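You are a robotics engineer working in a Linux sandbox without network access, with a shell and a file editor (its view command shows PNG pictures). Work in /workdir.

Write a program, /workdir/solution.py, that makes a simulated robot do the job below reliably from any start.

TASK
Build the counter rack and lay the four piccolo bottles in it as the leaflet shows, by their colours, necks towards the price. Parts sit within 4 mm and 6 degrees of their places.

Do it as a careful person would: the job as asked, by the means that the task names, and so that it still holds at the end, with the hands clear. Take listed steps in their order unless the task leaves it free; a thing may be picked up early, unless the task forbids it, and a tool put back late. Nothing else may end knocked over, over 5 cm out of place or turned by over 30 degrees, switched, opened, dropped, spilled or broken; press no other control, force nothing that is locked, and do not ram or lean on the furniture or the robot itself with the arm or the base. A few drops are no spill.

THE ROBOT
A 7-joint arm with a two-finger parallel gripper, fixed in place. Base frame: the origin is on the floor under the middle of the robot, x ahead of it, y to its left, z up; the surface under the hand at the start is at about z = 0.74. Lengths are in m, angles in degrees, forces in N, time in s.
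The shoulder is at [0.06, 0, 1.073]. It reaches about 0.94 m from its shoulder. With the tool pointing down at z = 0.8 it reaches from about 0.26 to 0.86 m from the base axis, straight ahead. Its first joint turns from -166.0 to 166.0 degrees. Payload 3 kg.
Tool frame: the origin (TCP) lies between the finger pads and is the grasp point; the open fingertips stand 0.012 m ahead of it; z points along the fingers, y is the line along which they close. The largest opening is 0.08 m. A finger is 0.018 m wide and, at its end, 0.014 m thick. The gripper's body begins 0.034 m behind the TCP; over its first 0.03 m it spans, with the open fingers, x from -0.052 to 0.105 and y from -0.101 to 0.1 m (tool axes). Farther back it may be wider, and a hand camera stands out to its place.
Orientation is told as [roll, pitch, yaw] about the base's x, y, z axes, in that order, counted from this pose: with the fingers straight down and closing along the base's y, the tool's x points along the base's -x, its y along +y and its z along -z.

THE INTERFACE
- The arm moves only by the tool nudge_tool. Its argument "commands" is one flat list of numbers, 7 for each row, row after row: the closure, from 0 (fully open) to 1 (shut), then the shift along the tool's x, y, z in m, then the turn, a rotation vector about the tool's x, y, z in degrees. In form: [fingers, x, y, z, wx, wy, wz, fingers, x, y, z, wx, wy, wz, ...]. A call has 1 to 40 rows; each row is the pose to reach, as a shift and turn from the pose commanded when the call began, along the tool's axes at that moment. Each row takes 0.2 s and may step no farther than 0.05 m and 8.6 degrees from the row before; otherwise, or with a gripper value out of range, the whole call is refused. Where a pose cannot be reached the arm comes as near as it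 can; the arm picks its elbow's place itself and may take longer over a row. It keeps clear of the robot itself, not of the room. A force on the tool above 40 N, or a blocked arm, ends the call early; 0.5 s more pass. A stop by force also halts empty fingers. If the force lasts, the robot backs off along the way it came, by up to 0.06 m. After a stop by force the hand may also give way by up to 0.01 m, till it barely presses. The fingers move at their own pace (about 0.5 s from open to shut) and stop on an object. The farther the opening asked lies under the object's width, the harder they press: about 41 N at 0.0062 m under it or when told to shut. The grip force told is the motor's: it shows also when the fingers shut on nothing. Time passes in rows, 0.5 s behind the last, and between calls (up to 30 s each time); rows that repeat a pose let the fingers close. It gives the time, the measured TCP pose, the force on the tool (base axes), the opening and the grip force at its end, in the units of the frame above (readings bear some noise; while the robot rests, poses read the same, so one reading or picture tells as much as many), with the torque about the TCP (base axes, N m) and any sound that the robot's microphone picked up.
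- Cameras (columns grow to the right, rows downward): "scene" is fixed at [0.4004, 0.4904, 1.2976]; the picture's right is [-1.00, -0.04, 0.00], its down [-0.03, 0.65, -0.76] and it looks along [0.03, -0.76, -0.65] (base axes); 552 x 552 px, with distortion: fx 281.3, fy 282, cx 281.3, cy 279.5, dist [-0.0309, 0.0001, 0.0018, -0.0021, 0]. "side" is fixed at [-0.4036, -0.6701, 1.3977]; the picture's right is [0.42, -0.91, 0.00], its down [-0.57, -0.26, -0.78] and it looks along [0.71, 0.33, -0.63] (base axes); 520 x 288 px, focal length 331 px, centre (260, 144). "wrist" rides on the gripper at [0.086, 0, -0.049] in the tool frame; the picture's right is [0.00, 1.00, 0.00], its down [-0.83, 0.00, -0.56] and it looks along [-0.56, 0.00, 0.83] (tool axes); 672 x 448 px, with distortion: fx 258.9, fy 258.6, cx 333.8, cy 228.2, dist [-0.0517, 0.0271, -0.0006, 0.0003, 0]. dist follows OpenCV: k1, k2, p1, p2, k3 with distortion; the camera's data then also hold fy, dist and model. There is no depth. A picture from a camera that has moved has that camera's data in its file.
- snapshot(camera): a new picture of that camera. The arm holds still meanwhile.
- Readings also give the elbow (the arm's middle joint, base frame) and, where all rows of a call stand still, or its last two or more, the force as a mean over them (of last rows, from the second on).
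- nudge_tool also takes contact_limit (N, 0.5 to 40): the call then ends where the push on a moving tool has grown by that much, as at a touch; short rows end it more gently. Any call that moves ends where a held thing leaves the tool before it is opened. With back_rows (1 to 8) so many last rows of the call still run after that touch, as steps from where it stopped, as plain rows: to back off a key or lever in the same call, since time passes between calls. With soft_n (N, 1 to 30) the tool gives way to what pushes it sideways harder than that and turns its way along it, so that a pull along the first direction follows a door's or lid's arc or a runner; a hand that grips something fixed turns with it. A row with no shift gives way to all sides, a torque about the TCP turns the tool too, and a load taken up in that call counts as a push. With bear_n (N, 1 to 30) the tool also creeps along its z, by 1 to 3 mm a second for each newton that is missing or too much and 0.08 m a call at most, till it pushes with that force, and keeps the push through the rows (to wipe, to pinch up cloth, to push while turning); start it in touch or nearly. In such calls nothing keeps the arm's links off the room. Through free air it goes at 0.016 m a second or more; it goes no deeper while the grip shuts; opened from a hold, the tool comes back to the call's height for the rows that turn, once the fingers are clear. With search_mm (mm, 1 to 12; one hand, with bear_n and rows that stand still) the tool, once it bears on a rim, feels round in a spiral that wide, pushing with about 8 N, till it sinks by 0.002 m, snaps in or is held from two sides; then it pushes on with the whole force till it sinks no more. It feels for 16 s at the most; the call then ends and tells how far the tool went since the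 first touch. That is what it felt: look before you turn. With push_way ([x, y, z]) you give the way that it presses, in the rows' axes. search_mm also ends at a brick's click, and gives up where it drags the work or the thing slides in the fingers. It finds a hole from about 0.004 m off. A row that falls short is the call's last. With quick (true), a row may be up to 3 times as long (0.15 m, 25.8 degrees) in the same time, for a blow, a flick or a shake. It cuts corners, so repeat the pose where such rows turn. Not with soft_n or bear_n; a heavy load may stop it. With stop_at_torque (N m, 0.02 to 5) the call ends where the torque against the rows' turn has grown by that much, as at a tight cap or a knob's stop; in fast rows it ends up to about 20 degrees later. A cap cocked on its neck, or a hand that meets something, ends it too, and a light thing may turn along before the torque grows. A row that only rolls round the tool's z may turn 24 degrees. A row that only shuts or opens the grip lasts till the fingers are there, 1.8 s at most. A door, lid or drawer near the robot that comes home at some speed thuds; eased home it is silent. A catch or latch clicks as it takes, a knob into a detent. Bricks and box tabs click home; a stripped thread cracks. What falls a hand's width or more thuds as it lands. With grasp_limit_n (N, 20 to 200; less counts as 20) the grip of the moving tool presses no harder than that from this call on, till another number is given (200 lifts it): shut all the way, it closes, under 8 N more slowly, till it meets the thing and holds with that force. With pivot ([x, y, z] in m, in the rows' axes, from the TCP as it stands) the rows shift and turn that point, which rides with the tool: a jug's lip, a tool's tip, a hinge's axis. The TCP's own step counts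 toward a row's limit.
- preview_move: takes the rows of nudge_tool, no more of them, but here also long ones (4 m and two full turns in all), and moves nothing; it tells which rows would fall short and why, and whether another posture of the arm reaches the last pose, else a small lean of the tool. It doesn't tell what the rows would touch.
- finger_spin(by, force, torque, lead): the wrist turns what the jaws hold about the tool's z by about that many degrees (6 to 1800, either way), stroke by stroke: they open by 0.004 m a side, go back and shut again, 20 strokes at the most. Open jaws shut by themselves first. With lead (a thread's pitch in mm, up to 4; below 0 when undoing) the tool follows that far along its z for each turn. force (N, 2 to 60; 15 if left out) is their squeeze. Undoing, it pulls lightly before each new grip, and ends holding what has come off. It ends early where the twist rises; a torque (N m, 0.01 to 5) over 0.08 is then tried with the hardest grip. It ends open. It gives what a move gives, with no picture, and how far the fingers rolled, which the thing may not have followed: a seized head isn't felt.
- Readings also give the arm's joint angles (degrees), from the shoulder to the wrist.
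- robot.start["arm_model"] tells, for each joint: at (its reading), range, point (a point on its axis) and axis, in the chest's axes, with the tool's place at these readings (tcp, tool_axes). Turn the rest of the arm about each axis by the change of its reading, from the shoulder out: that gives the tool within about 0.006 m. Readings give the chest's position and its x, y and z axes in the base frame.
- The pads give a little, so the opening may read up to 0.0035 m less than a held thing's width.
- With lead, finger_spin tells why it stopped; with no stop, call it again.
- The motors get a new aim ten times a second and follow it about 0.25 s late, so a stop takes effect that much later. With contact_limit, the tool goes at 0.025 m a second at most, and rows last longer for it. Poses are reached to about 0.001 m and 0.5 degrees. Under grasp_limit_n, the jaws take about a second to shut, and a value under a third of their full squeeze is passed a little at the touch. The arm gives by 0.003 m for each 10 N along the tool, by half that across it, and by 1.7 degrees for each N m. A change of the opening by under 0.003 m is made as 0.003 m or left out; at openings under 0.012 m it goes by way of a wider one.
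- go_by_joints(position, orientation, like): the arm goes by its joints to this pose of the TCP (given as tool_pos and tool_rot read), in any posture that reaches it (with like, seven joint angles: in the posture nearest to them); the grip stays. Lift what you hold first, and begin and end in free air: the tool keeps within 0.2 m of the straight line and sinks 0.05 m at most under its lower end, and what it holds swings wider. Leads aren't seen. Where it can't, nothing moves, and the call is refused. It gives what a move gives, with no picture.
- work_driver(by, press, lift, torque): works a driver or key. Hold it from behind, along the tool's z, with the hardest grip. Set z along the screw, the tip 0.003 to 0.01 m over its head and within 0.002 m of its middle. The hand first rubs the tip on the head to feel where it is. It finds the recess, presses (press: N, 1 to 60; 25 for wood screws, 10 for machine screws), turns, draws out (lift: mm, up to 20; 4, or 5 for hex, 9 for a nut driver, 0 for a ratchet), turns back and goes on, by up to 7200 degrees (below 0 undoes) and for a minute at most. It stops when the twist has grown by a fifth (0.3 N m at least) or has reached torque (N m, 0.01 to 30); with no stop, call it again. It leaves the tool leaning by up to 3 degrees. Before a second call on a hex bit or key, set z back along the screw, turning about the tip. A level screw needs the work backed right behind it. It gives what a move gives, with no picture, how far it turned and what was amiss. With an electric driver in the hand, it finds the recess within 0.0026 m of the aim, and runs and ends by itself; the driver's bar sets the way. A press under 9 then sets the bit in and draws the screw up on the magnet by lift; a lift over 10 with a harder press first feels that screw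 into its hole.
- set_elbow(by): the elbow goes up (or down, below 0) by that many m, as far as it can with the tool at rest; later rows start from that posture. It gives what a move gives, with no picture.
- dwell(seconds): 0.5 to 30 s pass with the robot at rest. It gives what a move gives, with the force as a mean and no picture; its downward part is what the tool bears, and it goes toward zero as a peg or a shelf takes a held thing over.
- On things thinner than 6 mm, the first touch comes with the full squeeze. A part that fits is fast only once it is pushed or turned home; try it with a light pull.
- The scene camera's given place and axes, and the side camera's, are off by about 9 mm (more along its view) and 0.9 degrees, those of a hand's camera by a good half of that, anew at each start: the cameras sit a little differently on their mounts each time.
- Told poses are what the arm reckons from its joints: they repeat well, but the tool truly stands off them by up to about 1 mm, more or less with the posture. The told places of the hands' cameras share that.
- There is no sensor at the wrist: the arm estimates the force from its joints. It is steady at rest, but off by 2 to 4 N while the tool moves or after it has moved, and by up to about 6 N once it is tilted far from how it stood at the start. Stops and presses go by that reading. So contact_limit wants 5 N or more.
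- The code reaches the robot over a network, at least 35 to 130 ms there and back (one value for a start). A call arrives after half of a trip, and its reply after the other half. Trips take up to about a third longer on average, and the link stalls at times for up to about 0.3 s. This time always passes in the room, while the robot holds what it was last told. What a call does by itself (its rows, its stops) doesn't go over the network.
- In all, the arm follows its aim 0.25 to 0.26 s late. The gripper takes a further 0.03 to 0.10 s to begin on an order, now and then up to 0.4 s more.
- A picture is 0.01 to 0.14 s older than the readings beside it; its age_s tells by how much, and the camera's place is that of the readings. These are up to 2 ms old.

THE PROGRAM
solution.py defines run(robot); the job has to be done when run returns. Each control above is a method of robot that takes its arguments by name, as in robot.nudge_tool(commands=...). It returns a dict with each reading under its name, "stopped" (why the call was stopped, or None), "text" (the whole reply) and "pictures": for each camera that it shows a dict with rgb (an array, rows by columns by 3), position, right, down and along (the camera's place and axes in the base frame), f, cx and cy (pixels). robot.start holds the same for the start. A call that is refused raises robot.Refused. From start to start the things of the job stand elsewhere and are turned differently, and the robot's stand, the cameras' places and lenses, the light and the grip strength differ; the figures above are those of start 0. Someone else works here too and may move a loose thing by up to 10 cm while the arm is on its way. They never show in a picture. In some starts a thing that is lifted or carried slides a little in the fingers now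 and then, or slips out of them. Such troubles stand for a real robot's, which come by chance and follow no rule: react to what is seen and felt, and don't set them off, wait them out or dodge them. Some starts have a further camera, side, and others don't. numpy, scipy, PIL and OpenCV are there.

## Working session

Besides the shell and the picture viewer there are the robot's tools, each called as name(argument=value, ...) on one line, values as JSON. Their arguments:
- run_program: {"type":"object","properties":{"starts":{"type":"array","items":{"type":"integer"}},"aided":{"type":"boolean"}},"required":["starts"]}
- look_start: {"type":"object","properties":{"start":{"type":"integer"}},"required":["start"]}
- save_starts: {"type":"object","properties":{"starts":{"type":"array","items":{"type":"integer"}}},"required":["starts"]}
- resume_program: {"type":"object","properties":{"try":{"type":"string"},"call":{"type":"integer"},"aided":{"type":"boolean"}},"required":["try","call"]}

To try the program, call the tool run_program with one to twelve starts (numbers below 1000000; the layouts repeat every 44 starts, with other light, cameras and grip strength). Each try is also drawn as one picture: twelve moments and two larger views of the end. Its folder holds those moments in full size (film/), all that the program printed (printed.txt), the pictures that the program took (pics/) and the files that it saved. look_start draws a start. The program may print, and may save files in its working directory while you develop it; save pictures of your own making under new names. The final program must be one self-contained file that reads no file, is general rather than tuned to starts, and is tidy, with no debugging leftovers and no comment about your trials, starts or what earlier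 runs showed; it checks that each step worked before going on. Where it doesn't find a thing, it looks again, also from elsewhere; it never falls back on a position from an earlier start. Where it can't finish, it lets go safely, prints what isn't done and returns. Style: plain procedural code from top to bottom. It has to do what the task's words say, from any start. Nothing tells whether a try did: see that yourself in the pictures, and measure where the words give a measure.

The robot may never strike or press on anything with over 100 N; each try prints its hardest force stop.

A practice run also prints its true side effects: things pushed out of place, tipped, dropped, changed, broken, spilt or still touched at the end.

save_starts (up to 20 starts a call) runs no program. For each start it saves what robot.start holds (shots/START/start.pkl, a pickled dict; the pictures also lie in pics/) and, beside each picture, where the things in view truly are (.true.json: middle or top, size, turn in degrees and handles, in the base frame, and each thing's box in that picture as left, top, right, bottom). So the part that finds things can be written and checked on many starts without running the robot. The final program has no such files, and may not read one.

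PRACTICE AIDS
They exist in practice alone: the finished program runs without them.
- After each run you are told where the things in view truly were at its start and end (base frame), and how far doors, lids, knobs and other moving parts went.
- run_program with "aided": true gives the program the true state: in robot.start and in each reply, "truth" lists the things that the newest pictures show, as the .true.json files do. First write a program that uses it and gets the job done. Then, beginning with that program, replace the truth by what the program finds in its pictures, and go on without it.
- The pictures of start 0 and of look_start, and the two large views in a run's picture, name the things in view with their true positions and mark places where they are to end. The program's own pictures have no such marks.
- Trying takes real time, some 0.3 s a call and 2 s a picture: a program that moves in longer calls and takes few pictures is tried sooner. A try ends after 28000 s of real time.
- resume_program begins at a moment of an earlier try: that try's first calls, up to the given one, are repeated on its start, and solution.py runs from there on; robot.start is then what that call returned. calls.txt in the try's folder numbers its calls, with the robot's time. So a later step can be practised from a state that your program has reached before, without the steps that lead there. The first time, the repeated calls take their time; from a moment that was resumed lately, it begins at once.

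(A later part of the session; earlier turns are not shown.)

View /workdir/tmp/m.png

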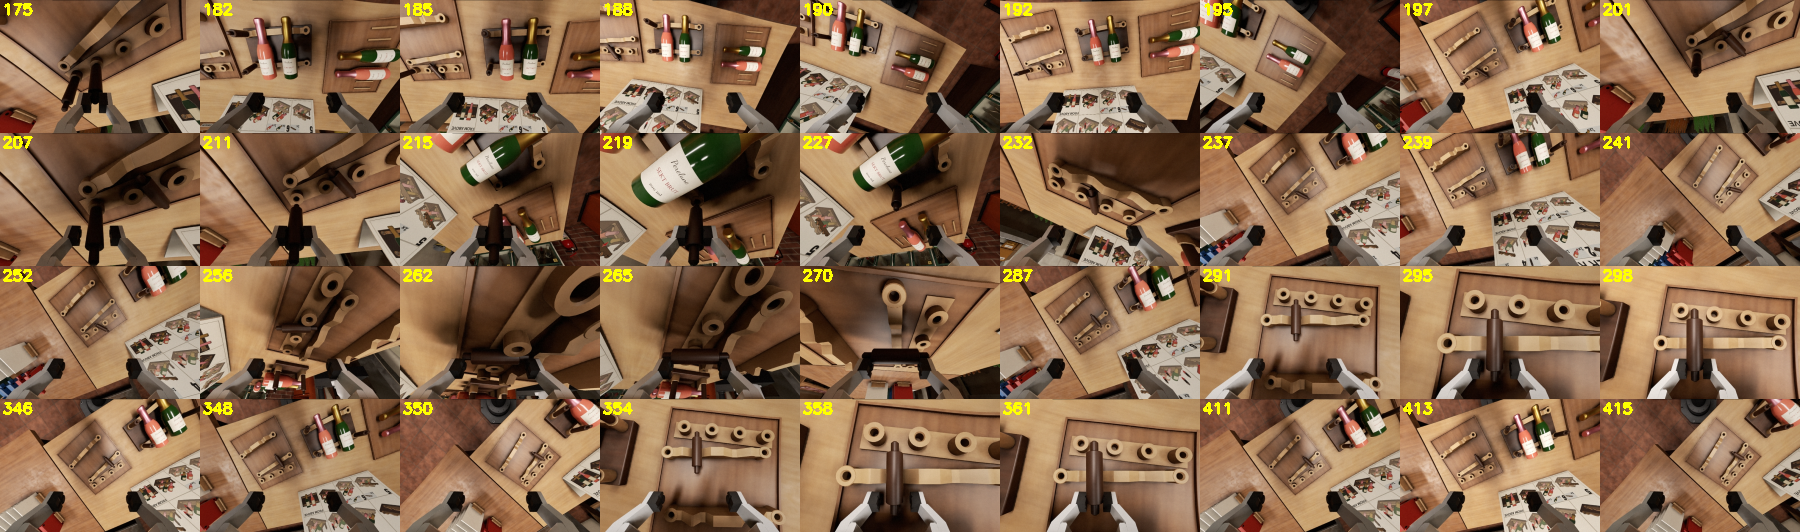

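```bash
cd /workdir && export OMP_NUM_THREADS=1 && cat > tmp/t3.py <<'E'
from off import *
d='runs/067_start460'
setup(d,.347,.368,-35,(6,8,11,15),0); print(state.rack.pose[:3,3],state.mount)
state.placed={i:STEPS[i] for i in (0,1,2,3,5)}
for i in (2,3,4,5): print(i,(state.rack.pose@STEPS[i][1])[:3,3])
P=lambda k,p:SimpleNamespace(kind=k,pose=p,support=.7,extent=100,stray=False)
posts=[P('post',make_pose((x,y,.798))) for x,y in((.587,.282),(.636,.247),(.685,.213),(.734,.178))]
rails=[P('low rail',make_pose((.621,.2,.749),yaw=150)),P('tall rail',make_pose((.57,.085,.749),yaw=151))]
state.loose=posts+rails; state.holders=np.zeros((0,3)); note_board()
st=dict(rack=state.rack,held=None,placed=state.placed,loose=rails,refuted=[],failed=[],holders=state.holders,lanes=state.lanes)
open('/workdir/tmp/rest_data.py','w').write('\nRESTORE="'+pickle.dumps(dict(mount=state.mount,lens=state.lens,state=st)).hex()+'"\n')
E
python tmp/t3.py; echo '
_place=place
def place(n):
    r=_place(n)
    if not r and state.setbacks>=1: raise state.robot.Refused("stop")
    return r
' > tmp/stop.py; ./build.sh tmp/devhook.py tmp/restore.py tmp/rest_data.py tmp/stop.py
```

```text
[0.347 0.367 0.741] [ 0.006  0.002  0.001  0.14  -0.107  0.003]
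2 [0.298 0.471 0.808]
3 [0.461 0.357 0.808]
4 [0.232 0.378 0.808]
5 [0.396 0.263 0.808]
1547 solution.py
```

resume_program(try="067_start460", call=250, aided=true)

```text
start 460: the program ran to its end; ended at 683 s after 182 calls; force stops 0; side effects: none; picture: runs/068_start460/film.png
truly, at the start (base frame, m): rack plinth middle [0.347, 0.368, 0.767], turned -35.0 degrees; rack post middle [0.587, 0.282, 0.798], turned -35.0 degrees; rack post middle [0.636, 0.247, 0.798], turned -35.0 degrees; rack post middle [0.685, 0.213, 0.798], turned -35.0 degrees; rack post middle [0.734, 0.178, 0.798], turned -35.0 degrees; low cradle rail middle [0.619, 0.198, 0.762], turned 151.0 degrees; tall cradle rail middle [0.57, 0.085, 0.768], turned 151.0 degrees; piccolo bottle middle [0.108, 0.584, 0.775], turned 54.0 degrees; piccolo bottle middle [0.064, 0.525, 0.775], turned 54.0 degrees; piccolo bottle middle [0.151, 0.644, 0.775], turned 54.0 degrees; piccolo bottle middle [0.195, 0.704, 0.775], turned 54.0 degrees; parts board middle [0.13, 0.612, 0.747], turned -36.0 degrees
truly, at the end (base frame, m): rack plinth middle [0.347, 0.368, 0.767], turned -35.0 degrees; rack post middle [0.462, 0.358, 0.807], turned -68.0 degrees; rack post middle [0.396, 0.265, 0.807], turned -3.0 degrees; rack post middle [0.249, 0.372, 0.797], turned 98.0 degrees; rack post middle [0.298, 0.472, 0.807], turned 50.0 degrees; low cradle rail middle [0.619, 0.199, 0.762], turned 151.0 degrees; tall cradle rail middle [0.57, 0.085, 0.768], turned 151.0 degrees; piccolo bottle middle [0.108, 0.584, 0.775], turned 54.0 degrees; piccolo bottle middle [0.382, 0.348, 0.796], turned -35.0 degrees; piccolo bottle middle [0.151, 0.644, 0.775], turned 54.0 degrees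; piccolo bottle middle [0.317, 0.395, 0.796], turned -35.0 degrees; parts board middle [0.13, 0.612, 0.747], turned -36.0 degrees
A move was refused: stop
Not done: step 5, a post.
Not done: step 7, a low rail.
Not done: step 8, a tall rail.
Not done: step 9, a pink bottle.
Not done: step 10, a green bottle.
placed 5 pics 12 cpu 37 err 1 0 0 1 21 1 99 99 80 80
```

```bash
cd /workdir && f=runs/068_start460/log.txt; n=$(grep -n '> pick' $f | head -1 | cut -d: -f1); sed -n "$n,+42p" $f | sed -E 's/ F \[[^]]*\]//; s/ w 0[0-9.]*//; s/ t [0-9.]+//; s/0\.([0-9]{3})[0-9]/.\1/g' | cut -c1-135; grep -nE '> pick|left the tool|< place' $f | cut -c1-150
```

```text
 > pick plan 17.1 #4 o.03600000000000004 post(583.8 218.5 771.9 | 90.0 0.0 151.6) m+0.06/109s inhand(18.2 0.0 17.2 | -50.0 -0.0 -90.0)
  [7] 22  [.539, .180, .940] [0.3, 38.3, -103.9] q [17, 3, -1, 140, 68, 36, 63]  
  [8] 3  [.548, 0.154, 0.925] [0.0, 40.1, -118.5] q [16, 4, -1, 142, 83, 28, 60]  
  [9] 4  [.548, .153, .831] [0.1, 39.7, -118.3] q [19, 18, -4, 137, 100, 29, 41]  
  [10] pic 4
  < best_fit post(582.9 215.8 772.5 | 90.6 -0.0 151.7) m+0.05/124  
  [11] 3  [.548, .154, .831] [0.1, 39.7, -118.3] q [19, 18, -4, 137, 100, 29, 41]  
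  [12] 2 {'contact_limit': 14} [.558, .171, .805] [0.2, 39.7, -118.3] q [20, 24, -3, 132, 104, 28, 38]  
  [13] 2 {'contact_limit': 14} [.559, .171, .805] [-0.5, 39.2, -118.7] q [20, 24, -3, 132, 103, 28, 39]  
  [14] 2 {'contact_limit': 14} [.558, 0.172, .805] [0.2, 39.7, -118.3] q [20, 24, -3, 132, 104, 28, 38]  
  [15] 9 {'contact_limit': 12} [.570, .193, 0.774] [0.2, 39.4, -117.9] q [21, 31, -2, 127, 108, 28, 35]  
  [16] pic 5
  < best_fit post(583.0 215.9 772.4 | 90.5 0.0 151.6) m-0.01/164  
  [17] 3  [.570, .193, 0.774] [0.2, 39.4, -117.9] q [21, 31, -2, 127, 108, 28, 35]  
  [18] 5  [.570, .192, .808] [0.2, 39.4, -117.9] q [21, 25, -2, 130, 103, 26, 41]  
  [19] pic 6
   < best_fit post(582.9 215.0 807.1 | 88.7 -0.0 152.6) m-0.04/145  
  < measure_hold True  (18.6 0.6 17.5 | -51.9 0.5 -90.4)
 < pick True cpu0.3 
 > place 4
   [20] 5  [.571, .193, .939] [0.2, 39.4, -117.9] q [22, 6, -2, 137, 78, 26, 68]  
   [21] 22  [.235, .374, .940] [1.2, -50.2, 7.2] q [5, -35, 73, 161, -50, 18, 119]  
   [22] 2  [.235, .374, .940] [1.2, -50.2, 7.1] q [5, -35, 73, 161, -50, 18, 119]  
   [23] 2  [.235, .374, .940] [1.2, -50.2, 7.1] q [5, -35, 73, 161, -50, 18, 119]  
   [24] 2  [.235, .374, .940] [1.2, -50.2, 7.1] q [5, -35, 73, 161, -50, 18, 119]  
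   [25] 2  [.235, .374, .940] [1.2, -50.2, 7.1] q [5, -35, 73, 161, -50, 18, 119]  
   [26] 2  [.235, .374, .940] [1.2, -50.2, 7.1] q [5, -35, 73, 161, -50, 18, 119]  
   [27] 2  [.235, .374, .940] [1.2, -50.2, 7.1] q [5, -35, 73, 161, -50, 18, 119]  
   [28] 3  [.235, .374, .940] [1.2, -50.2, 7.1] q [5, -35, 73, 161, -50, 18, 119]  
   [29] 3  [.235, .374, .940] [1.2, -50.2, 7.1] q [5, -35, 73, 161, -50, 18, 119]  
   [30] 3  [.235, .374, .940] [1.2, -50.2, 7.1] q [5, -35, 73, 161, -50, 18, 119]  
   [31] 3  [.235, .374, .940] [1.2, -50.2, 7.1] q [5, -35, 73, 161, -50, 18, 119]  
   [32] 3  [.235, .374, .940] [1.2, -50.2, 7.1] q [5, -35, 73, 161, -50, 18, 119]  
   [33] 3  [.235, .374, .940] [1.2, -50.2, 7.1] q [5, -35, 73, 161, -50, 18, 119]  
   [34] 5  [.234, .375, .940] [0.8, -50.6, 4.6] q [5, -34, 74, 160, -47, 22, 119]  
   [35] 5  [.234, .375, .940] [0.8, -50.6, 4.1] q [5, -34, 74, 160, -47, 22, 119]  
   [36] 5  [.234, .375, .940] [0.8, -50.6, 4.1] q [5, -34, 74, 160, -47, 22, 119]  
   [37] 5  [.234, .375, .940] [0.8, -50.6, 4.1] q [5, -34, 74, 160, -47, 22, 119]  
   [38] 5  [.234, .375, .940] [0.8, -50.6, 4.1] q [5, -34, 74, 160, -47, 22, 119]  
   [39] 5  [.234, .375, .940] [0.8, -50.6, 4.1] q [5, -34, 74, 160, -47, 22, 119]  
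   [40] 7  [.234, .374, .940] [0.8, -50.6, 2.1] q [6, -33, 75, 159, -45, 25, 119]  
   [41] 7  [.234, .374, .940] [0.8, -50.6, 2.1] q [6, -33, 75, 159, -45, 25, 119]  
   [42] 7  [.234, .374, .940] [0.8, -50.6, 2.1] q [6, -33, 75, 159, -45, 25, 119]  
42: > pick plan 17.1 #4 o0.036000000000000004 post(583.8 218.5 771.9 | 90.0 0.0 151.6) m+0.06/109s inhand(18.2 0.0 17.2 | -50.0 -0.0 -90.0)
137: < place False cpu0.3 
191: > pick plan 17.0 #4 o0.036000000000000004 post(583.4 218.9 773.3 | 90.0 0.4 151.3) m+0.06/150s inhand(22.9 0.0 19.4 | -50.0 -0.0 -90.0)
283: < place False cpu0.3 
```

```bash
cd /workdir && head -3 runs/068_start460/calls.txt; tail -1 runs/068_start460/calls.txt; f=runs/068_start460/log.txt; sed -n '96,140p' $f | sed -E 's/ F \[[^]]*\]//; s/ w 0[0-9.]*//; s/ t [0-9.]+//; s/0\.([0-9]{3})[0-9]/.\1/g' | cut -c1-125 | awk '{k=$3$4$5$6$7$8} k!=p{print} {p=k}' | head -20; echo ...; sed -n '255,283p' $f | sed -E 's/ F \[[^]]*\]//; s/ t [0-9.]+//; s/0\.([0-9]{3})[0-9]/.\1/g' | cut -c1-135 | awk '{k=$3$4$5$6$7$8} k!=p{print} {p=k}' | tail -12; python - <<'E'
import pickle
d=pickle.load(open('shots/0/start.pkl','rb')); print([(j['range']) for j in d['arm_model']['joints']] if 'joints' in d['arm_model'] else d['arm_model'])
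E
```

```text
1 1.5 s nudge_tool
2 3.6 s nudge_tool
3 3.7 s snapshot
432 683.2 s nudge_tool
   [54] 5  [.234, .374, .940] [0.8, -50.6, 2.1] q [6, -33, 75, 159, -45, 25, 119]  
  < line_up None  
  > put_back
   [82] 22  [.569, .192, .938] [0.2, 37.4, -119.0] q [-18, 8, 39, 138, 71, 20, 74]  
   [83] 5  [.569, 0.194, .804] [0.3, 37.9, -118.7] q [-17, 33, 39, 128, 98, 7, 35]  
   [84] 2  [.570, .194, .805] [0.3, 37.4, -119.2] q [-17, 33, 39, 127, 97, 7, 37]  
   [85] 2  [.570, .193, .805] [0.3, 37.4, -118.7] q [-17, 33, 39, 128, 96, 7, 37]  
   > lower_into (570.1 193.9 775.0 | 179.8 -37.6 61.2)
    [86] 12 {'contact_limit': 10} [.569, .194, 0.774] [0.3, 38.1, -118.7] q [-15, 38, 36, 124, 104, 8, 26]  
   < lower_into True cpu0.0 
   [87] 3  [.569, .194, 0.774] [0.3, 38.2, -118.6] q [-15, 38, 36, 124, 105, 8, 26]  
   [88] 5  [.547, .154, .831] [-0.3, 37.7, -119.0] q [-22, 23, 40, 136, 92, 13, 42]  
   [89] 3  [.547, .154, .831] [-0.2, 37.7, -119.0] q [-22, 24, 40, 136, 92, 13, 42]  
  < put_back None cpu0.0 
 < place False cpu0.3 
 [90] 4  [.547, .154, .950] [-0.3, 37.6, -119.1] q [-23, 0, 39, 143, 73, 27, 71]  
 [91] 3  [.547, .154, .950] [-0.2, 37.7, -119.0] q [-23, 0, 39, 143, 73, 27, 71]  
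 > survey [0.55 0.15 0.83]
...
   [156] 9  [.237, .373, 0.944] [2.0, -50.5, -2.5] w .018 q [5, -33, 75, 158, -41, 27, 118]  
  < line_up None  
  > put_back
   [173] 22  [.260, .360, .944] [2.3, -44.3, 14.0] w .018 q [0, -37, 68, 166, -45, 1, 102]  
   [174] 22  [.260, .360, .944] [2.3, -44.3, 13.9] w .018 q [0, -37, 68, 166, -45, 1, 102]  
  < put_back None cpu0.0 
 < place False cpu0.3 
{'at': [-6.07, -18.63, -4.0, 148.75, -1.67, 49.83, -8.78], 'range': [[-164.0, 164.0], [-99.0, 99.0], [-164.0, 164.0], [6.0, 174.0], [-164.0, 164.0], [-33.0, 179.0], [-209.0, 119.0]], 'point': [[0.06, 0.0, 0.0], [0.06, 0.0, 0.0], [-0.0404, 0.0107, 0.2994], [0.0365, -0.0033, 0.3257], [0.3788, -0.0586, 0.1412], [0.3788, -0.0586, 0.1412], [0.4658, -0.0721, 0.0342]], 'axis': [[0.0, 0.0, 1.0], [0.1058, 0.9944, 0.0], [-0.3177, 0.0338, 0.9476], [0.1713, 0.985, 0.0223], [0.7554, -0.1168, -0.6447], [0.1528, 0.9883, 0.0], [0.0005, -0.0001, -1.0]], 'slides': [False, False, False, False, False, False, False], 'tcp': [0.4659, -0.0721, -0.0658], 'tool_axes': [[-1.0, 0.0001, -0.0005], [0.0001, 1.0, -0.0001], [0.0005, -0.0001, -1.0]]}
```

```bash
cd /workdir && export OMP_NUM_THREADS=1 && cat > tmp/t4.py <<'E'
from off import *
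import re
def wrist_angles(hand):
    along=hand[:3,2]; wrist=hand[:3,3]-0.207*along; side=0.088*level(azimuth(wrist))
    for _ in range(3):
        reach=wrist-side-SHOULDER; d=np.clip(np.linalg.norm(reach),0.15,0.715)
        slope=np.arcsin(unit(reach)[2])-np.arccos((d*d+0.3928**2-0.3266**2)/(2*d*0.3928))-0.2116
        forearm=np.cos(slope)*level(heading(reach))+np.sin(slope)*UP
        side=0.088*unit(forearm-along*(forearm@along))
    return heading(side@hand[:3,:3]*[-1,-1,0]),angle_between(forearm,along)
rows=[]
for f in glob.glob('runs/0[4-6]*/log.txt'):
    for m in re.finditer(r'\[(-?[\d.]+), (-?[\d.]+), (-?[\d.]+)\] \[(-?[\d.]+), (-?[\d.]+), (-?[\d.]+)\] F .* q \[([^]]*)\]',open(f).read()):
        rows.append([float(x) for x in m.groups()[:6]]+[float(x) for x in m.group(7).split(',')])
A=np.array(rows); A=A[::3]; out=[]
for r in A:
    H=make_pose(r[:3],*r[3:6])@FINGERS_DOWN; t,b=wrist_angles(H)
    out.append((angle_between(H[:3,2],-UP),wrap(t+r[12]),wrap(r[5]-azimuth(r[:3])+r[12]),b,r[11],r[8],t,wrap(-t+r[12])))
O=np.array(out)
for lo,hi in((0,10),(10,25),(25,40),(40,75)):
    s=(O[:,0]>=lo)&(O[:,0]<hi); p=lambda x:np.percentile(abs(x),[50,90,99]).round()
    print(lo,hi,s.sum(),'new',p(O[s,1]),'neg',p(O[s,7]),'old',p(O[s,2]),'q6',p(O[s,4]+O[s,3]-101),np.median(O[s,4]+O[s,3]))
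for rot in([1.2,-50.2,7.2],[0.8,-50.6,2.1],[0,-50,-10],[0,-50,-30]): print(rot,wrist_angles(make_pose((.235,.374,.94),*rot)@FINGERS_DOWN),wrist_angles(make_pose((.235,.374,.83),*rot)@FINGERS_DOWN))
print(wrist_angles(make_pose((.57,.193,.774),0,39.4,-117.9)@FINGERS_DOWN))
E
python tmp/t4.py
```

```text
0 10 5727 new [ 5. 16. 31.] neg [ 49. 145. 176.] old [ 5. 17. 32.] q6 [27. 57. 79.] 75.50296016834814
10 25 1610 new [ 3.  9. 35.] neg [ 14. 142. 177.] old [ 3. 18. 55.] q6 [ 57. 100. 115.] 152.95316872117542
25 40 126 new [  8. 134. 157.] neg [ 81. 141. 162.] old [ 26.  98. 169.] q6 [ 63. 111. 135.] 65.2801493642219
40 75 333 new [  5.  21. 141.] neg [ 40. 103. 142.] old [ 61. 164. 164.] q6 [ 36.  92. 122.] 75.6890678227036
[1.2, -50.2, 7.2] (np.float64(-137.53356717085975), np.float64(46.31484144641183)) (np.float64(-159.83032894135334), np.float64(46.03826756330584))
[0.8, -50.6, 2.1] (np.float64(-138.15079341830906), np.float64(50.62628865679405)) (np.float64(-158.77753714189973), np.float64(48.3758040513424))
[0, -50, -10] (np.float64(-139.26307149511868), np.float64(58.60948849261757)) (np.float64(-156.20894295861783), np.float64(52.55177490756358))
[0, -50, -30] (np.float64(-144.2615527168063), np.float64(70.04256418845918)) (np.float64(-156.04687060611337), np.float64(60.63247331010139))
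(np.float64(-30.868703359698312), np.float64(27.41162507624613))
```

```bash
cd /workdir && wc -l src/* && cat src/c_motion.py
```

```text
  152 src/a_models.py
  192 src/b_vision.py
   66 src/b_vz_hunt.py
  161 src/c_motion.py
  325 src/d_world.py
  246 src/e_plan.py
  310 src/f_work.py
 1452 total


# ---------------------------------------------------------------- moving the hand

SHOULDER = np.array([0.06, 0.0, 1.073])
REACH = 0.92
OPEN = 0.08


def tool_pose(position, yaw, pitch=0.0, roll=0.0):
    return make_pose(position, roll, pitch, yaw) @ FINGERS_DOWN


def tool_angles(pose):
    return Rotation.from_matrix((pose @ FINGERS_DOWN)[:3, :3]).as_euler("xyz", degrees=True)


def backed(hand, distance):
    return hand @ make_pose(-UP * distance)


def azimuth(position):
    return heading(position - SHOULDER)


def note(reply):
    state.reading = reply
    state.hand = make_pose(reply["tool_pos"], *reply["tool_rot"]) @ FINGERS_DOWN
    return reply


def path_to(goal, stride):
    """Poses on the straight way to a goal, turning the way round that the wrist allows."""
    start, first, last = state.hand[:3, 3], tool_angles(state.hand), tool_angles(goal)
    wound = azimuth(start) - state.reading["joint angles"][6]
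    first[2] = wound + wrap(first[2] - wound)
    last[2] = first[2] + wrap(last[2] - first[2])
    twist = last[2] - azimuth(goal[:3, 3]) - 47
    if abs(twist) > 187:
        last[2] -= 360 * np.sign(twist)
    roll, pitch, yaw = abs(last - first)
    count = int(max(np.linalg.norm(goal[:3, 3] - start) / stride, np.hypot(roll + yaw, pitch) / 7.5)) + 1
    return [make_pose(start + (goal[:3, 3] - start) * share, *(first + (last - first) * share)) @ FINGERS_DOWN
            for share in np.arange(1, count + 1) / count]


def rows_for(poses):
    rows, turn = [], np.zeros(3)
    for pose in poses:
        step = step_between(state.hand, pose)
        turn = min(step[3:], step[3:] - 360 * unit(step[3:]), key=lambda way: np.linalg.norm(way - turn))
        rows += [1 - state.opening / OPEN, *step[:3], *turn]
    return [float(value) for value in rows]


def is_at(goal, distance, angle):
    miss = step_between(state.hand, goal)
    return np.linalg.norm(miss[:3]) < distance and np.linalg.norm(miss[3:]) < angle


def move(goal, stride=0.04, exact=False, **limits):
    """Moves the hand straight to a pose and tells whether it got there."""
    misses = 0
    while misses < 3:
        poses = path_to(goal, stride)[:21]
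        if note(state.robot.nudge_tool(commands=rows_for(poses + poses[-1:]), **limits))["stopped"]:
            return False
        if is_at(goal, *((0.0005, 0.25) if exact else (0.005, 1.5))):
            return True
        misses += len(poses) < 21 or not is_at(poses[-1], 0.02, 5)
    return is_at(goal, 0.002, 1)


def rise_to(height):
    """Lifts the hand straight, or else, where the arm is cramped or stretched, towards the middle of its reach."""
    for aside in 0, np.clip(0.55 - np.hypot(*state.hand[:2, 3]), -0.08, 0.08):
        place = state.hand[:3, 3]
        if place[2] > height - 0.005 or move(shifted(state.hand, UP * (height - place[2]) + aside * level(azimuth(place)))):
            return True
        if "force" in (state.reading["stopped"] or ""):
            break
    return False


def mend_posture():
    """Brings the elbow back over the shoulder when the arm has wound itself up; with a load, only near a joint's limit."""
    first, second, third, _, fifth = np.abs(state.reading["joint angles"][:5])
    if max(first, third) < 155 and second < 92 if state.held else third < 55 and fifth < 135:
        return
    bearing = float(azimuth(state.hand[:3, 3]))
    rest = tool_pose(0.55 * level(bearing) + 1.15 * UP, bearing)
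    rise_to(1.1)
    if np.hypot(*state.hand[:2, 3]) > 0.6:
        move(shifted(state.hand, rest[:3, 3] - state.hand[:3, 3]))
    try:
        note(state.robot.go_by_joints(position=rest[:3, 3].tolist(), orientation=[0, 0, bearing],
                                      like=[bearing, 0, 0, 100, 0, 80, 0]))
    except state.robot.Refused:
        note(state.robot.set_elbow(by=0.2))


def set_fingers(opening):
    state.opening = opening
    return note(state.robot.nudge_tool(commands=rows_for([state.hand] * 3)))["grip_width"]


def look():
    picture = state.robot.snapshot(camera="wrist")["pictures"]["wrist"]
    return make_view(picture, state.hand, state.reading["grip_width"])


def viewpoint(target, distance, yaw, pitch):
    """The pose of the hand from which the camera sees a point a little above the middle of its picture."""
    pose = tool_pose((0, 0, 0), yaw, pitch)
    return shifted(pose, target - apply(pose @ state.lens, distance * unit(np.array([0, -0.2, 1]))))


def stretch(hand):
    """How far the wrist stands from the shoulder with the hand in a pose."""
    x, y, z = apply(np.linalg.inv(hand), SHOULDER)
    return np.hypot(np.hypot(x, y) - 0.088, z + 0.207)


def hand_corners(opening):
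    tips = [(x, y, 0.012) for x in (-0.009, 0.009) for y in (-opening / 2 - 0.014, opening / 2 + 0.014)]
    return np.array(tips + [(x, y, -0.034) for x in (-0.052, 0.105) for y in (-0.101, 0.101)])


def clearance(hand, opening, points):
    """How far the fingers and the gripper's body stay from the points, on their way in along the tool's z."""
    x, y, z = apply(np.linalg.inv(hand), points).T
    fingers = np.max([abs(x) - 0.011, z - 0.012, abs(y) - opening / 2 - 0.015 - np.maximum(-0.008 - z, 0)], 0)
    body = np.max([abs(x - 0.0265) - 0.0785, z + 0.034, abs(y) - 0.101], 0)
    return np.minimum(fingers, body).min(initial=1.0)


def points_of(things):
    return np.concatenate([np.zeros((0, 3))] + [apply(thing.pose, MODELS[thing.kind].points) for thing in things])


def travel(goal, lowest=0.0, **arrival):
    """Goes to a pose over everything that stands near the way, and tells whether it got there."""
    mend_posture()
    start, end = state.hand[:3, 3], goal[:3, 3]
    stops = [start, end]
    if abs(azimuth(end) - azimuth(start)) > 70:
        stops.insert(1, 0.5 * level((azimuth(end) + azimuth(start)) / 2))
    way = np.concatenate([np.linspace(a, b, 12) for a, b in zip(stops, stops[1:])])
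    points = points_of(state.loose + ([state.rack] if state.rack else []))
    near = np.linalg.norm(points[:, None, :2] - way[:, :2], axis=2).min(1) < 0.17
    load = np.r_[hand_corners(OPEN), points_of([state.held] if state.held else [])]
    hanging = max(pose[2, 3] - apply(pose, load)[:, 2].min() for pose in path_to(goal, 1.0) + [state.hand])
    height = max(points[near, 2].max(initial=TABLE + 0.04) + hanging + (0.02 if state.held else 0.06), end[2], lowest)
    if not rise_to(height):
        return False
    if len(stops) > 2 and not move(tool_pose(stops[1] + UP * max(height, start[2]), heading(stops[1]))):
        return False
    if end[2] < height - 0.005 and not move(shifted(goal, UP * (height - end[2]))):
        if state.reading["stopped"] or np.linalg.norm(state.hand[:2, 3] - end[:2]) > 0.04:
            return False
    return move(goal, **arrival)
```

```bash
cd /workdir && cat src/e_plan.py
```

```text
# ---------------------------------------------------------------- choosing a grasp

WIDTH = {"bottle": 0.052, "post": 0.02, "rail": 0.018}
# How much wider than the part the fingers open: as a rule, and where room is short.
SLACK = {"bottle": (0.009, 0.005), "post": (0.016, 0.008), "rail": (0.018, 0.009)}


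def squared(part):
    """A part's pose; a round one is turned about its axis till its x is level."""
    if family(part.kind) == "rail":
        return part.pose
    axis, pose = part.pose[:3, 2], part.pose.copy()
    across = unit(np.cross(UP if abs(axis[2]) < 0.98 else level(azimuth(pose[:3, 3])), axis))
    pose[:3, :2] = np.c_[across, np.cross(axis, across)]
    return pose


def grip_on_round(along, spin, side, lean):
    """The hand across a round part: how far along its axis and round it, which way round, and leaning how much."""
    return make_pose(UP * along, yaw=spin) @ make_pose(roll=90) @ make_pose(yaw=side) @ make_pose(pitch=lean)


def grips(part):
    """The ways to hold a part for seating it, as (cost, pose of the hand in the part's frame, width between the pads)."""
    width = WIDTH[family(part.kind)]
    if family(part.kind) == "rail":
        height = 0.017 if part.kind == "low rail" else 0.023
        return [(abs(along) * 40, tool_pose((along, 0, height), side, lean), width)
                for along, side, lean in product((0, -0.01, 0.01, -0.066, 0.066), (0, 180), (0, -15, 15))]
    if part.kind == "post":
        leans = (-90, -80, -70, -55, -45, -40, -32, -24, 24, 32, 40, 45, 55, 70, 80, 90)
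        heights = (0.017, 0.009, 0.025, 0.03) if part.stray else (0.017,)
        return [(abs(height - 0.017) * 200, grip_on_round(-height * np.sign(lean * side), spin, side, lean), width)
                for height, spin, side, lean in product(heights, range(0, 360, 15), (-90, 90), leans)]
    # With the neck towards the camera, a bottle's place along its axis shows best.
    ways = product((-0.02, -0.035, -0.008, -0.05), range(-24, 25, 8), (-90, 90), (0, -8, 8), (0, 0.006))
    return [(abs(along + 0.02) * 100 + shallow * 600 + 3 * (side < 0),
             backed(grip_on_round(along, spin, side, lean), shallow), width) for along, spin, side, lean, shallow in ways]


def pinches():
    """Grips that need little room beside a lying post: across one end, or down on both pins and shut on its shoulders."""
    across = [(1, grip_on_round(along, spin, side, 0), 0.02 if abs(along) < 0.03 else 0.01)
              for along, spin, side in product((-0.041, -0.024, 0.024, 0.041), (0, -15, 15), (-90, 90))]
    return across + [(abs(aside) * 200, grip_on_round(0, spin, side, 0) @ make_pose((aside, 0, -0.0145)), 0.06)
                     for aside, spin, side in product((0, -0.004, 0.004), range(-48, 49, 12), (0, 180))]


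def likenesses(kind):
    """The turns that leave a part as it is, as (cost, turn); a bottle's label is best kept up."""
    if family(kind) == "rail":
        return [(0, make_pose(yaw=turn)) for turn in (0, 180)]
    if kind == "post":
        return [(0, make_pose(roll=flip, yaw=spin)) for flip in (0, 180) for spin in range(0, 360, 15)]
    return [(abs(spin) / 4, make_pose(yaw=spin)) for spin in range(-24, 25, 8)]


def effort(hand, opening, points, floor, brush=0.001):
    """How awkward a pose of the hand is; infinite where it is out of reach or more than brushes the points."""
    place, lean = hand[:3, 3], angle_between(hand[:3, 2], -UP)
    outwards = -hand[:3, 2] @ level(azimuth(place))
    if lean > 70 or outwards > 0.45 or stretch(hand) > 0.713 or apply(hand, hand_corners(opening))[:, 2].min() < floor:
        return np.inf
    room = clearance(hand, opening, points)
    twist = wrap(tool_angles(hand)[2] - azimuth(place) - 47) + 47
    cost = lean / 10 + abs(twist - 10) / 90 + max(abs(twist - 47) - 155, 0) / 10
    cost += max(stretch(hand) - 0.695, 0) * 150 + max(0.225 - min(stretch(hand), stretch(backed(hand, 0.075))), 0) * 300
    return cost + max(0.008 - room, 0) * 400 + max(-room, 0) * 3000 if room > -brush else np.inf


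def cheapest_first(options):
    return sorted((option for option in options if option.cost < np.inf), key=lambda option: option.cost)


def points_near(place, but=None):
    points = np.r_[points_of([thing for thing in [state.rack] + state.loose if thing is not but]), state.holders]
    return points[np.linalg.norm(points - place, axis=1) < 0.22][::3]


def seatings(number, in_hand, points=None):
    """The ways to seat a held part, cheapest first, as (cost, the part's pose in the plinth's frame)."""
    kind, slot = STEPS[number]
    points = points_near((state.rack.pose @ slot)[:3, 3]) if points is None else points
    opening, options = WIDTH[family(kind)] + SLACK[family(kind)][0], []
    for cost, turn in likenesses(kind):
        hand = state.rack.pose @ slot @ turn @ np.linalg.inv(in_hand)
        options.append((cost + effort(hand, opening, points, TABLE + 0.03), slot @ turn))
    return sorted((option for option in options if option[0] < np.inf), key=lambda option: option[0])


def overhang(hand, part):
    """How far the hand reaches beyond a stray part behind the rack, where the leaflet may stand, leaning back."""
    frame = make_pose(state.rack.pose[:3, 3], yaw=heading(state.rack.pose[:3, 3]))
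    out, aside, up = apply(np.linalg.inv(frame) @ hand, hand_corners(0.03)).T
    free = max(apply(np.linalg.inv(frame), part.pose[:3, 3])[0] + 0.015, 0.15)
    return np.max((out - 0.36 * up - free) * (abs(aside) < 0.35), initial=0) * part.stray


def grasps(part, ways, brush):
    """Those of the grips that can take a part where it lies, cheapest first.

    Every grasp that failed there makes the next one ask for more room and prefer another way.
    """
    pose, points = squared(part), points_near(part.pose[:3, 3], part)
    floor = min(points_of([part])[:, 2].min(), TABLE + 0.016) + 0.002
    failed = [hand for hand in state.failed if np.linalg.norm(hand[:3, 3] - pose[:3, 3]) < 0.045]
    options = []
    for cost, grip, width in ways:
        hand = pose @ grip
        rise = max(floor + 0.0005 - apply(hand, hand_corners(0.03))[:, 2].min(), 0)
        if hand[2, 2] < -0.5 and rise < 0.008:
            hand = shifted(hand, UP * rise)
            cost += 300 * overhang(hand, part) + sum(1 + 3 * np.allclose(hand, other, atol=0.02) for other in failed)
            for rank, slack in enumerate(SLACK[family(part.kind)]):
                total = cost + rank + effort(hand, width + slack, points, floor, brush - 0.0015 * len(failed))
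                options.append(SimpleNamespace(cost=total, part=part, in_hand=np.linalg.inv(hand) @ pose,
                                               width=width, opening=width + slack))
    return cheapest_first(options)


def urgency(part):
    """Strays come first, above all those by the rack, which every further part would hem in."""
    return part.stray * (40 if np.linalg.norm(part.pose[:3, 3] - state.rack.pose[:3, 3]) < 0.22 else 5)


def plans(parts, numbers, brush):
    """The ways to bring one of the parts to one of the places, cheapest first."""
    found = []
    for rank, number in enumerate(numbers):
        seated = SimpleNamespace(kind=STEPS[number][0], pose=state.rack.pose @ STEPS[number][1])
        for part in parts:
            if any(overlaps(seated, other, 0.02) for other in state.loose if other is not part):
                continue
            points, known = points_near(seated.pose[:3, 3], part), {}
            carrying = 2 * rank - urgency(part) + 10 * np.linalg.norm(part.pose[:3, 3] - seated.pose[:3, 3])
            for plan in grasps(part, grips(part), brush)[:160]:
                key = tuple(np.round(plan.in_hand[:3, 2:], 2).flat)
                if key not in known:
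                    known[key] = seatings(number, plan.in_hand, points)
                if known[key]:
                    plan.cost += carrying + known[key][0][0]
                    plan.number = number
                    found.append(plan)
    return cheapest_first(found)


def parkings(post, brush):
    """The ways to lay a fallen post in a notch of a loose rail, where it cannot roll and has room, cheapest first."""
    rails = [part for part in state.loose if family(part.kind) == "rail" and part.pose[2, 2] > 0.98]
    ways, options = grasps(post, pinches(), brush)[:30], []
    for rail, along in product(rails if ways else [], (-0.04, 0.04)):
        notch = make_pose((along, 0, 0.022 if rail.kind == "low rail" else 0.036))
        seats = [notch @ make_pose(roll=90, yaw=turn) @ make_pose(yaw=spin)
                 for turn, spin in product((0, 180), (0, -12, 12, -25, 25))]
        parked = SimpleNamespace(kind="post", pose=rail.pose @ seats[0], stray=True)
        if agrees("post", post.pose, parked.pose, 0.01, 15):
            return []
        onward, points = grasps(parked, grips(parked), 0.001), points_near(parked.pose[:3, 3], post)
        for way, seat in product(ways if onward else [], seats):
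            hand = rail.pose @ seat @ np.linalg.inv(way.in_hand)
            cost = way.cost + effort(hand, way.opening, points, TABLE + 0.01) + onward[0].cost + 19 - urgency(post)
            options.append(SimpleNamespace(**{**vars(way), "cost": cost}, number=None, rail=rail, seat=seat))
    return cheapest_first(options)


def drags(bottle):
    """The ways to draw a hemmed-in bottle by its neck to where there is more room, best first."""
    pose, points, own = squared(bottle), points_near(bottle.pose[:3, 3], bottle), points_of([bottle])[::8]
    others, floor, options = KDTree(np.r_[points, [UP * 2]]), own[:, 2].min() + 0.002, []
    body, from_rack = MODELS[bottle.kind].points[::8, 2] < 0, pose[:3, 3] - state.rack.pose[:3, 3]
    for aside, ahead in product((0, -0.03, 0.03, -0.055, 0.055), (0, 0.04, 0.09, 0.13, -0.04)):
        shift = (pose[:3, 0] * aside + pose[:3, 2] * ahead) * [1, 1, 0]
        gaps = np.array([others.query(own + shift * share + 0.006 * UP)[0] for share in np.linspace(0, 1, 7)])
        gain = min(gaps[-1, body].min(), 0.025) - gaps[0, body].min()
        outwards = np.linalg.norm(from_rack + shift) - np.linalg.norm(from_rack)
        if gain < 0.004 or gaps.min() < min(gaps[0].min() - 0.001, 0.004):
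            continue
        for along, spin, side in product((0.052, 0.066), (0, -16, 16), (-90, 90)):
            hand = pose @ grip_on_round(along, spin, side, 0)
            cost = effort(hand, 0.035, points, floor) + effort(shifted(hand, shift), 0.035, points, floor)
            cost += 20 * np.linalg.norm(shift) + 40 * max(outwards, 0) - 500 * gain
            options.append(SimpleNamespace(cost=cost, part=bottle, shift=shift, in_hand=np.linalg.inv(hand) @ pose))
    return cheapest_first(options)


def tipped(pose, pivot, way, angle):
    """A pose tipped about a point, towards a level direction."""
    return shifted(stepped(np.eye(4), np.r_[0, 0, 0, np.cross(UP, way) * angle]) @ shifted(pose, -pivot), pivot)


def tippings(rail, pose):
    """The ways to pinch a rail that lies in a pose slantwise, draw it back and tip it towards its base, cheapest first."""
    own, points = apply(pose, MODELS[rail.kind].points), points_near(pose[:3, 3], rail)
    section, floor = own[abs(MODELS[rail.kind].points[:, 0]) < 0.012], own[:, 2].min()
    across, others, options = unit(np.cross(UP, pose[:3, 0])), KDTree(np.r_[points, [UP * 2]]), []
    for way, side, slant, turn, back in product((across, -across), (-90, 90), (20, 12), (60, 54, 48, 42), (0, 0.02, 0.04)):
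        if way @ pose[:3, 2] > 0.3 or back and others.query(own - way * back)[0].min() < 0.008:
            continue
        width = np.ptp(section @ way)
        pivot = (pose[:3, 3] + way * np.max((section - pose[:3, 3]) @ way)) * [1, 1, 0] + UP * floor
        tip = pivot - way * width + UP * (section[:, 2].max() - floor - 0.0155)
        hand = tipped(tool_pose(tip + 0.53 * width * way + 0.012 * UP, heading(way) + side), tip, way, -slant)
        end = tipped(hand, pivot, way, turn)
        shift = UP * np.clip(floor + 0.001 - apply(end, hand_corners(width))[:, 2].min(), 0, 0.008) - way * back
        cost = sum(effort(stage, width + 0.005, points, floor - 0.002) for stage in (hand, shifted(end, shift)))
        cost += 100 * back - turn - slant / 4 + 200 * max(0.27 - stretch(shifted(end, shift + 0.1 * UP)), 0)
        options.append(SimpleNamespace(cost=cost, part=rail, way=way, turn=turn, shift=shift, width=width,
                                       pivot=apply(np.linalg.inv(hand), pivot), in_hand=np.linalg.inv(hand) @ pose))
    return cheapest_first(options)


def carryings(rail, ways, pose):
    """The ways to carry a rail to a pose on the board, if that is free."""
    points = points_near(pose[:3, 3], rail)
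    if KDTree(apply(pose, MODELS[rail.kind].points)).query(points)[0].min(initial=1.0) < 0.012:
        return []
    costs = [way.cost + effort(pose @ np.linalg.inv(way.in_hand), way.opening, points, TABLE) for way in ways]
    return cheapest_first(SimpleNamespace(**{**vars(way), "cost": cost}, home=pose) for way, cost in zip(ways, costs))


def removals(rail):
    """The ways to carry a fallen rail to a lane of the board where it can be tipped, cheapest first."""
    half, hump = (0.013, 0.07) if rail.kind == "low rail" else (0.019, 0.058)
    roll = 90 * round(np.degrees(np.arctan2(rail.pose[2, 1], rail.pose[2, 2])) / 90)
    width, height = (2 * half, 0.013) if abs(roll) == 90 else (WIDTH["rail"], half)
    holds = [(abs(along) * 40, make_pose((along, 0, half), 180 - roll) @ make_pose(pitch=lean, yaw=side), width)
             for along, side, lean in product((0, -hump, hump), (0, 180), (0, -15, 15))]
    ways = grasps(rail, holds, 0.001)[:12]
    options = []
    for lane, turn in product(state.lanes[:-4], (0, 180)):
        pose = lane @ make_pose(UP * height, roll, yaw=turn) @ make_pose(-UP * half)
        for plan, onward in product(carryings(rail, ways, pose)[:1], tippings(rail, pose)[:1]):
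            plan.cost += onward.cost
            options.append(plan)
    return cheapest_first(options)


def clearings(rail, lanes):
    """The ways to set an upright rail out of the way in one of the lanes, if it is not there yet, cheapest first."""
    if any(agrees(rail.kind, rail.pose, lane, 0.015, 10) for lane in lanes):
        return []
    ways = grasps(rail, grips(rail), 0.001)
    return cheapest_first(plan for lane, turn in product(lanes, (0, 180))
                          for plan in carryings(rail, ways, lane @ make_pose(yaw=turn)))
```

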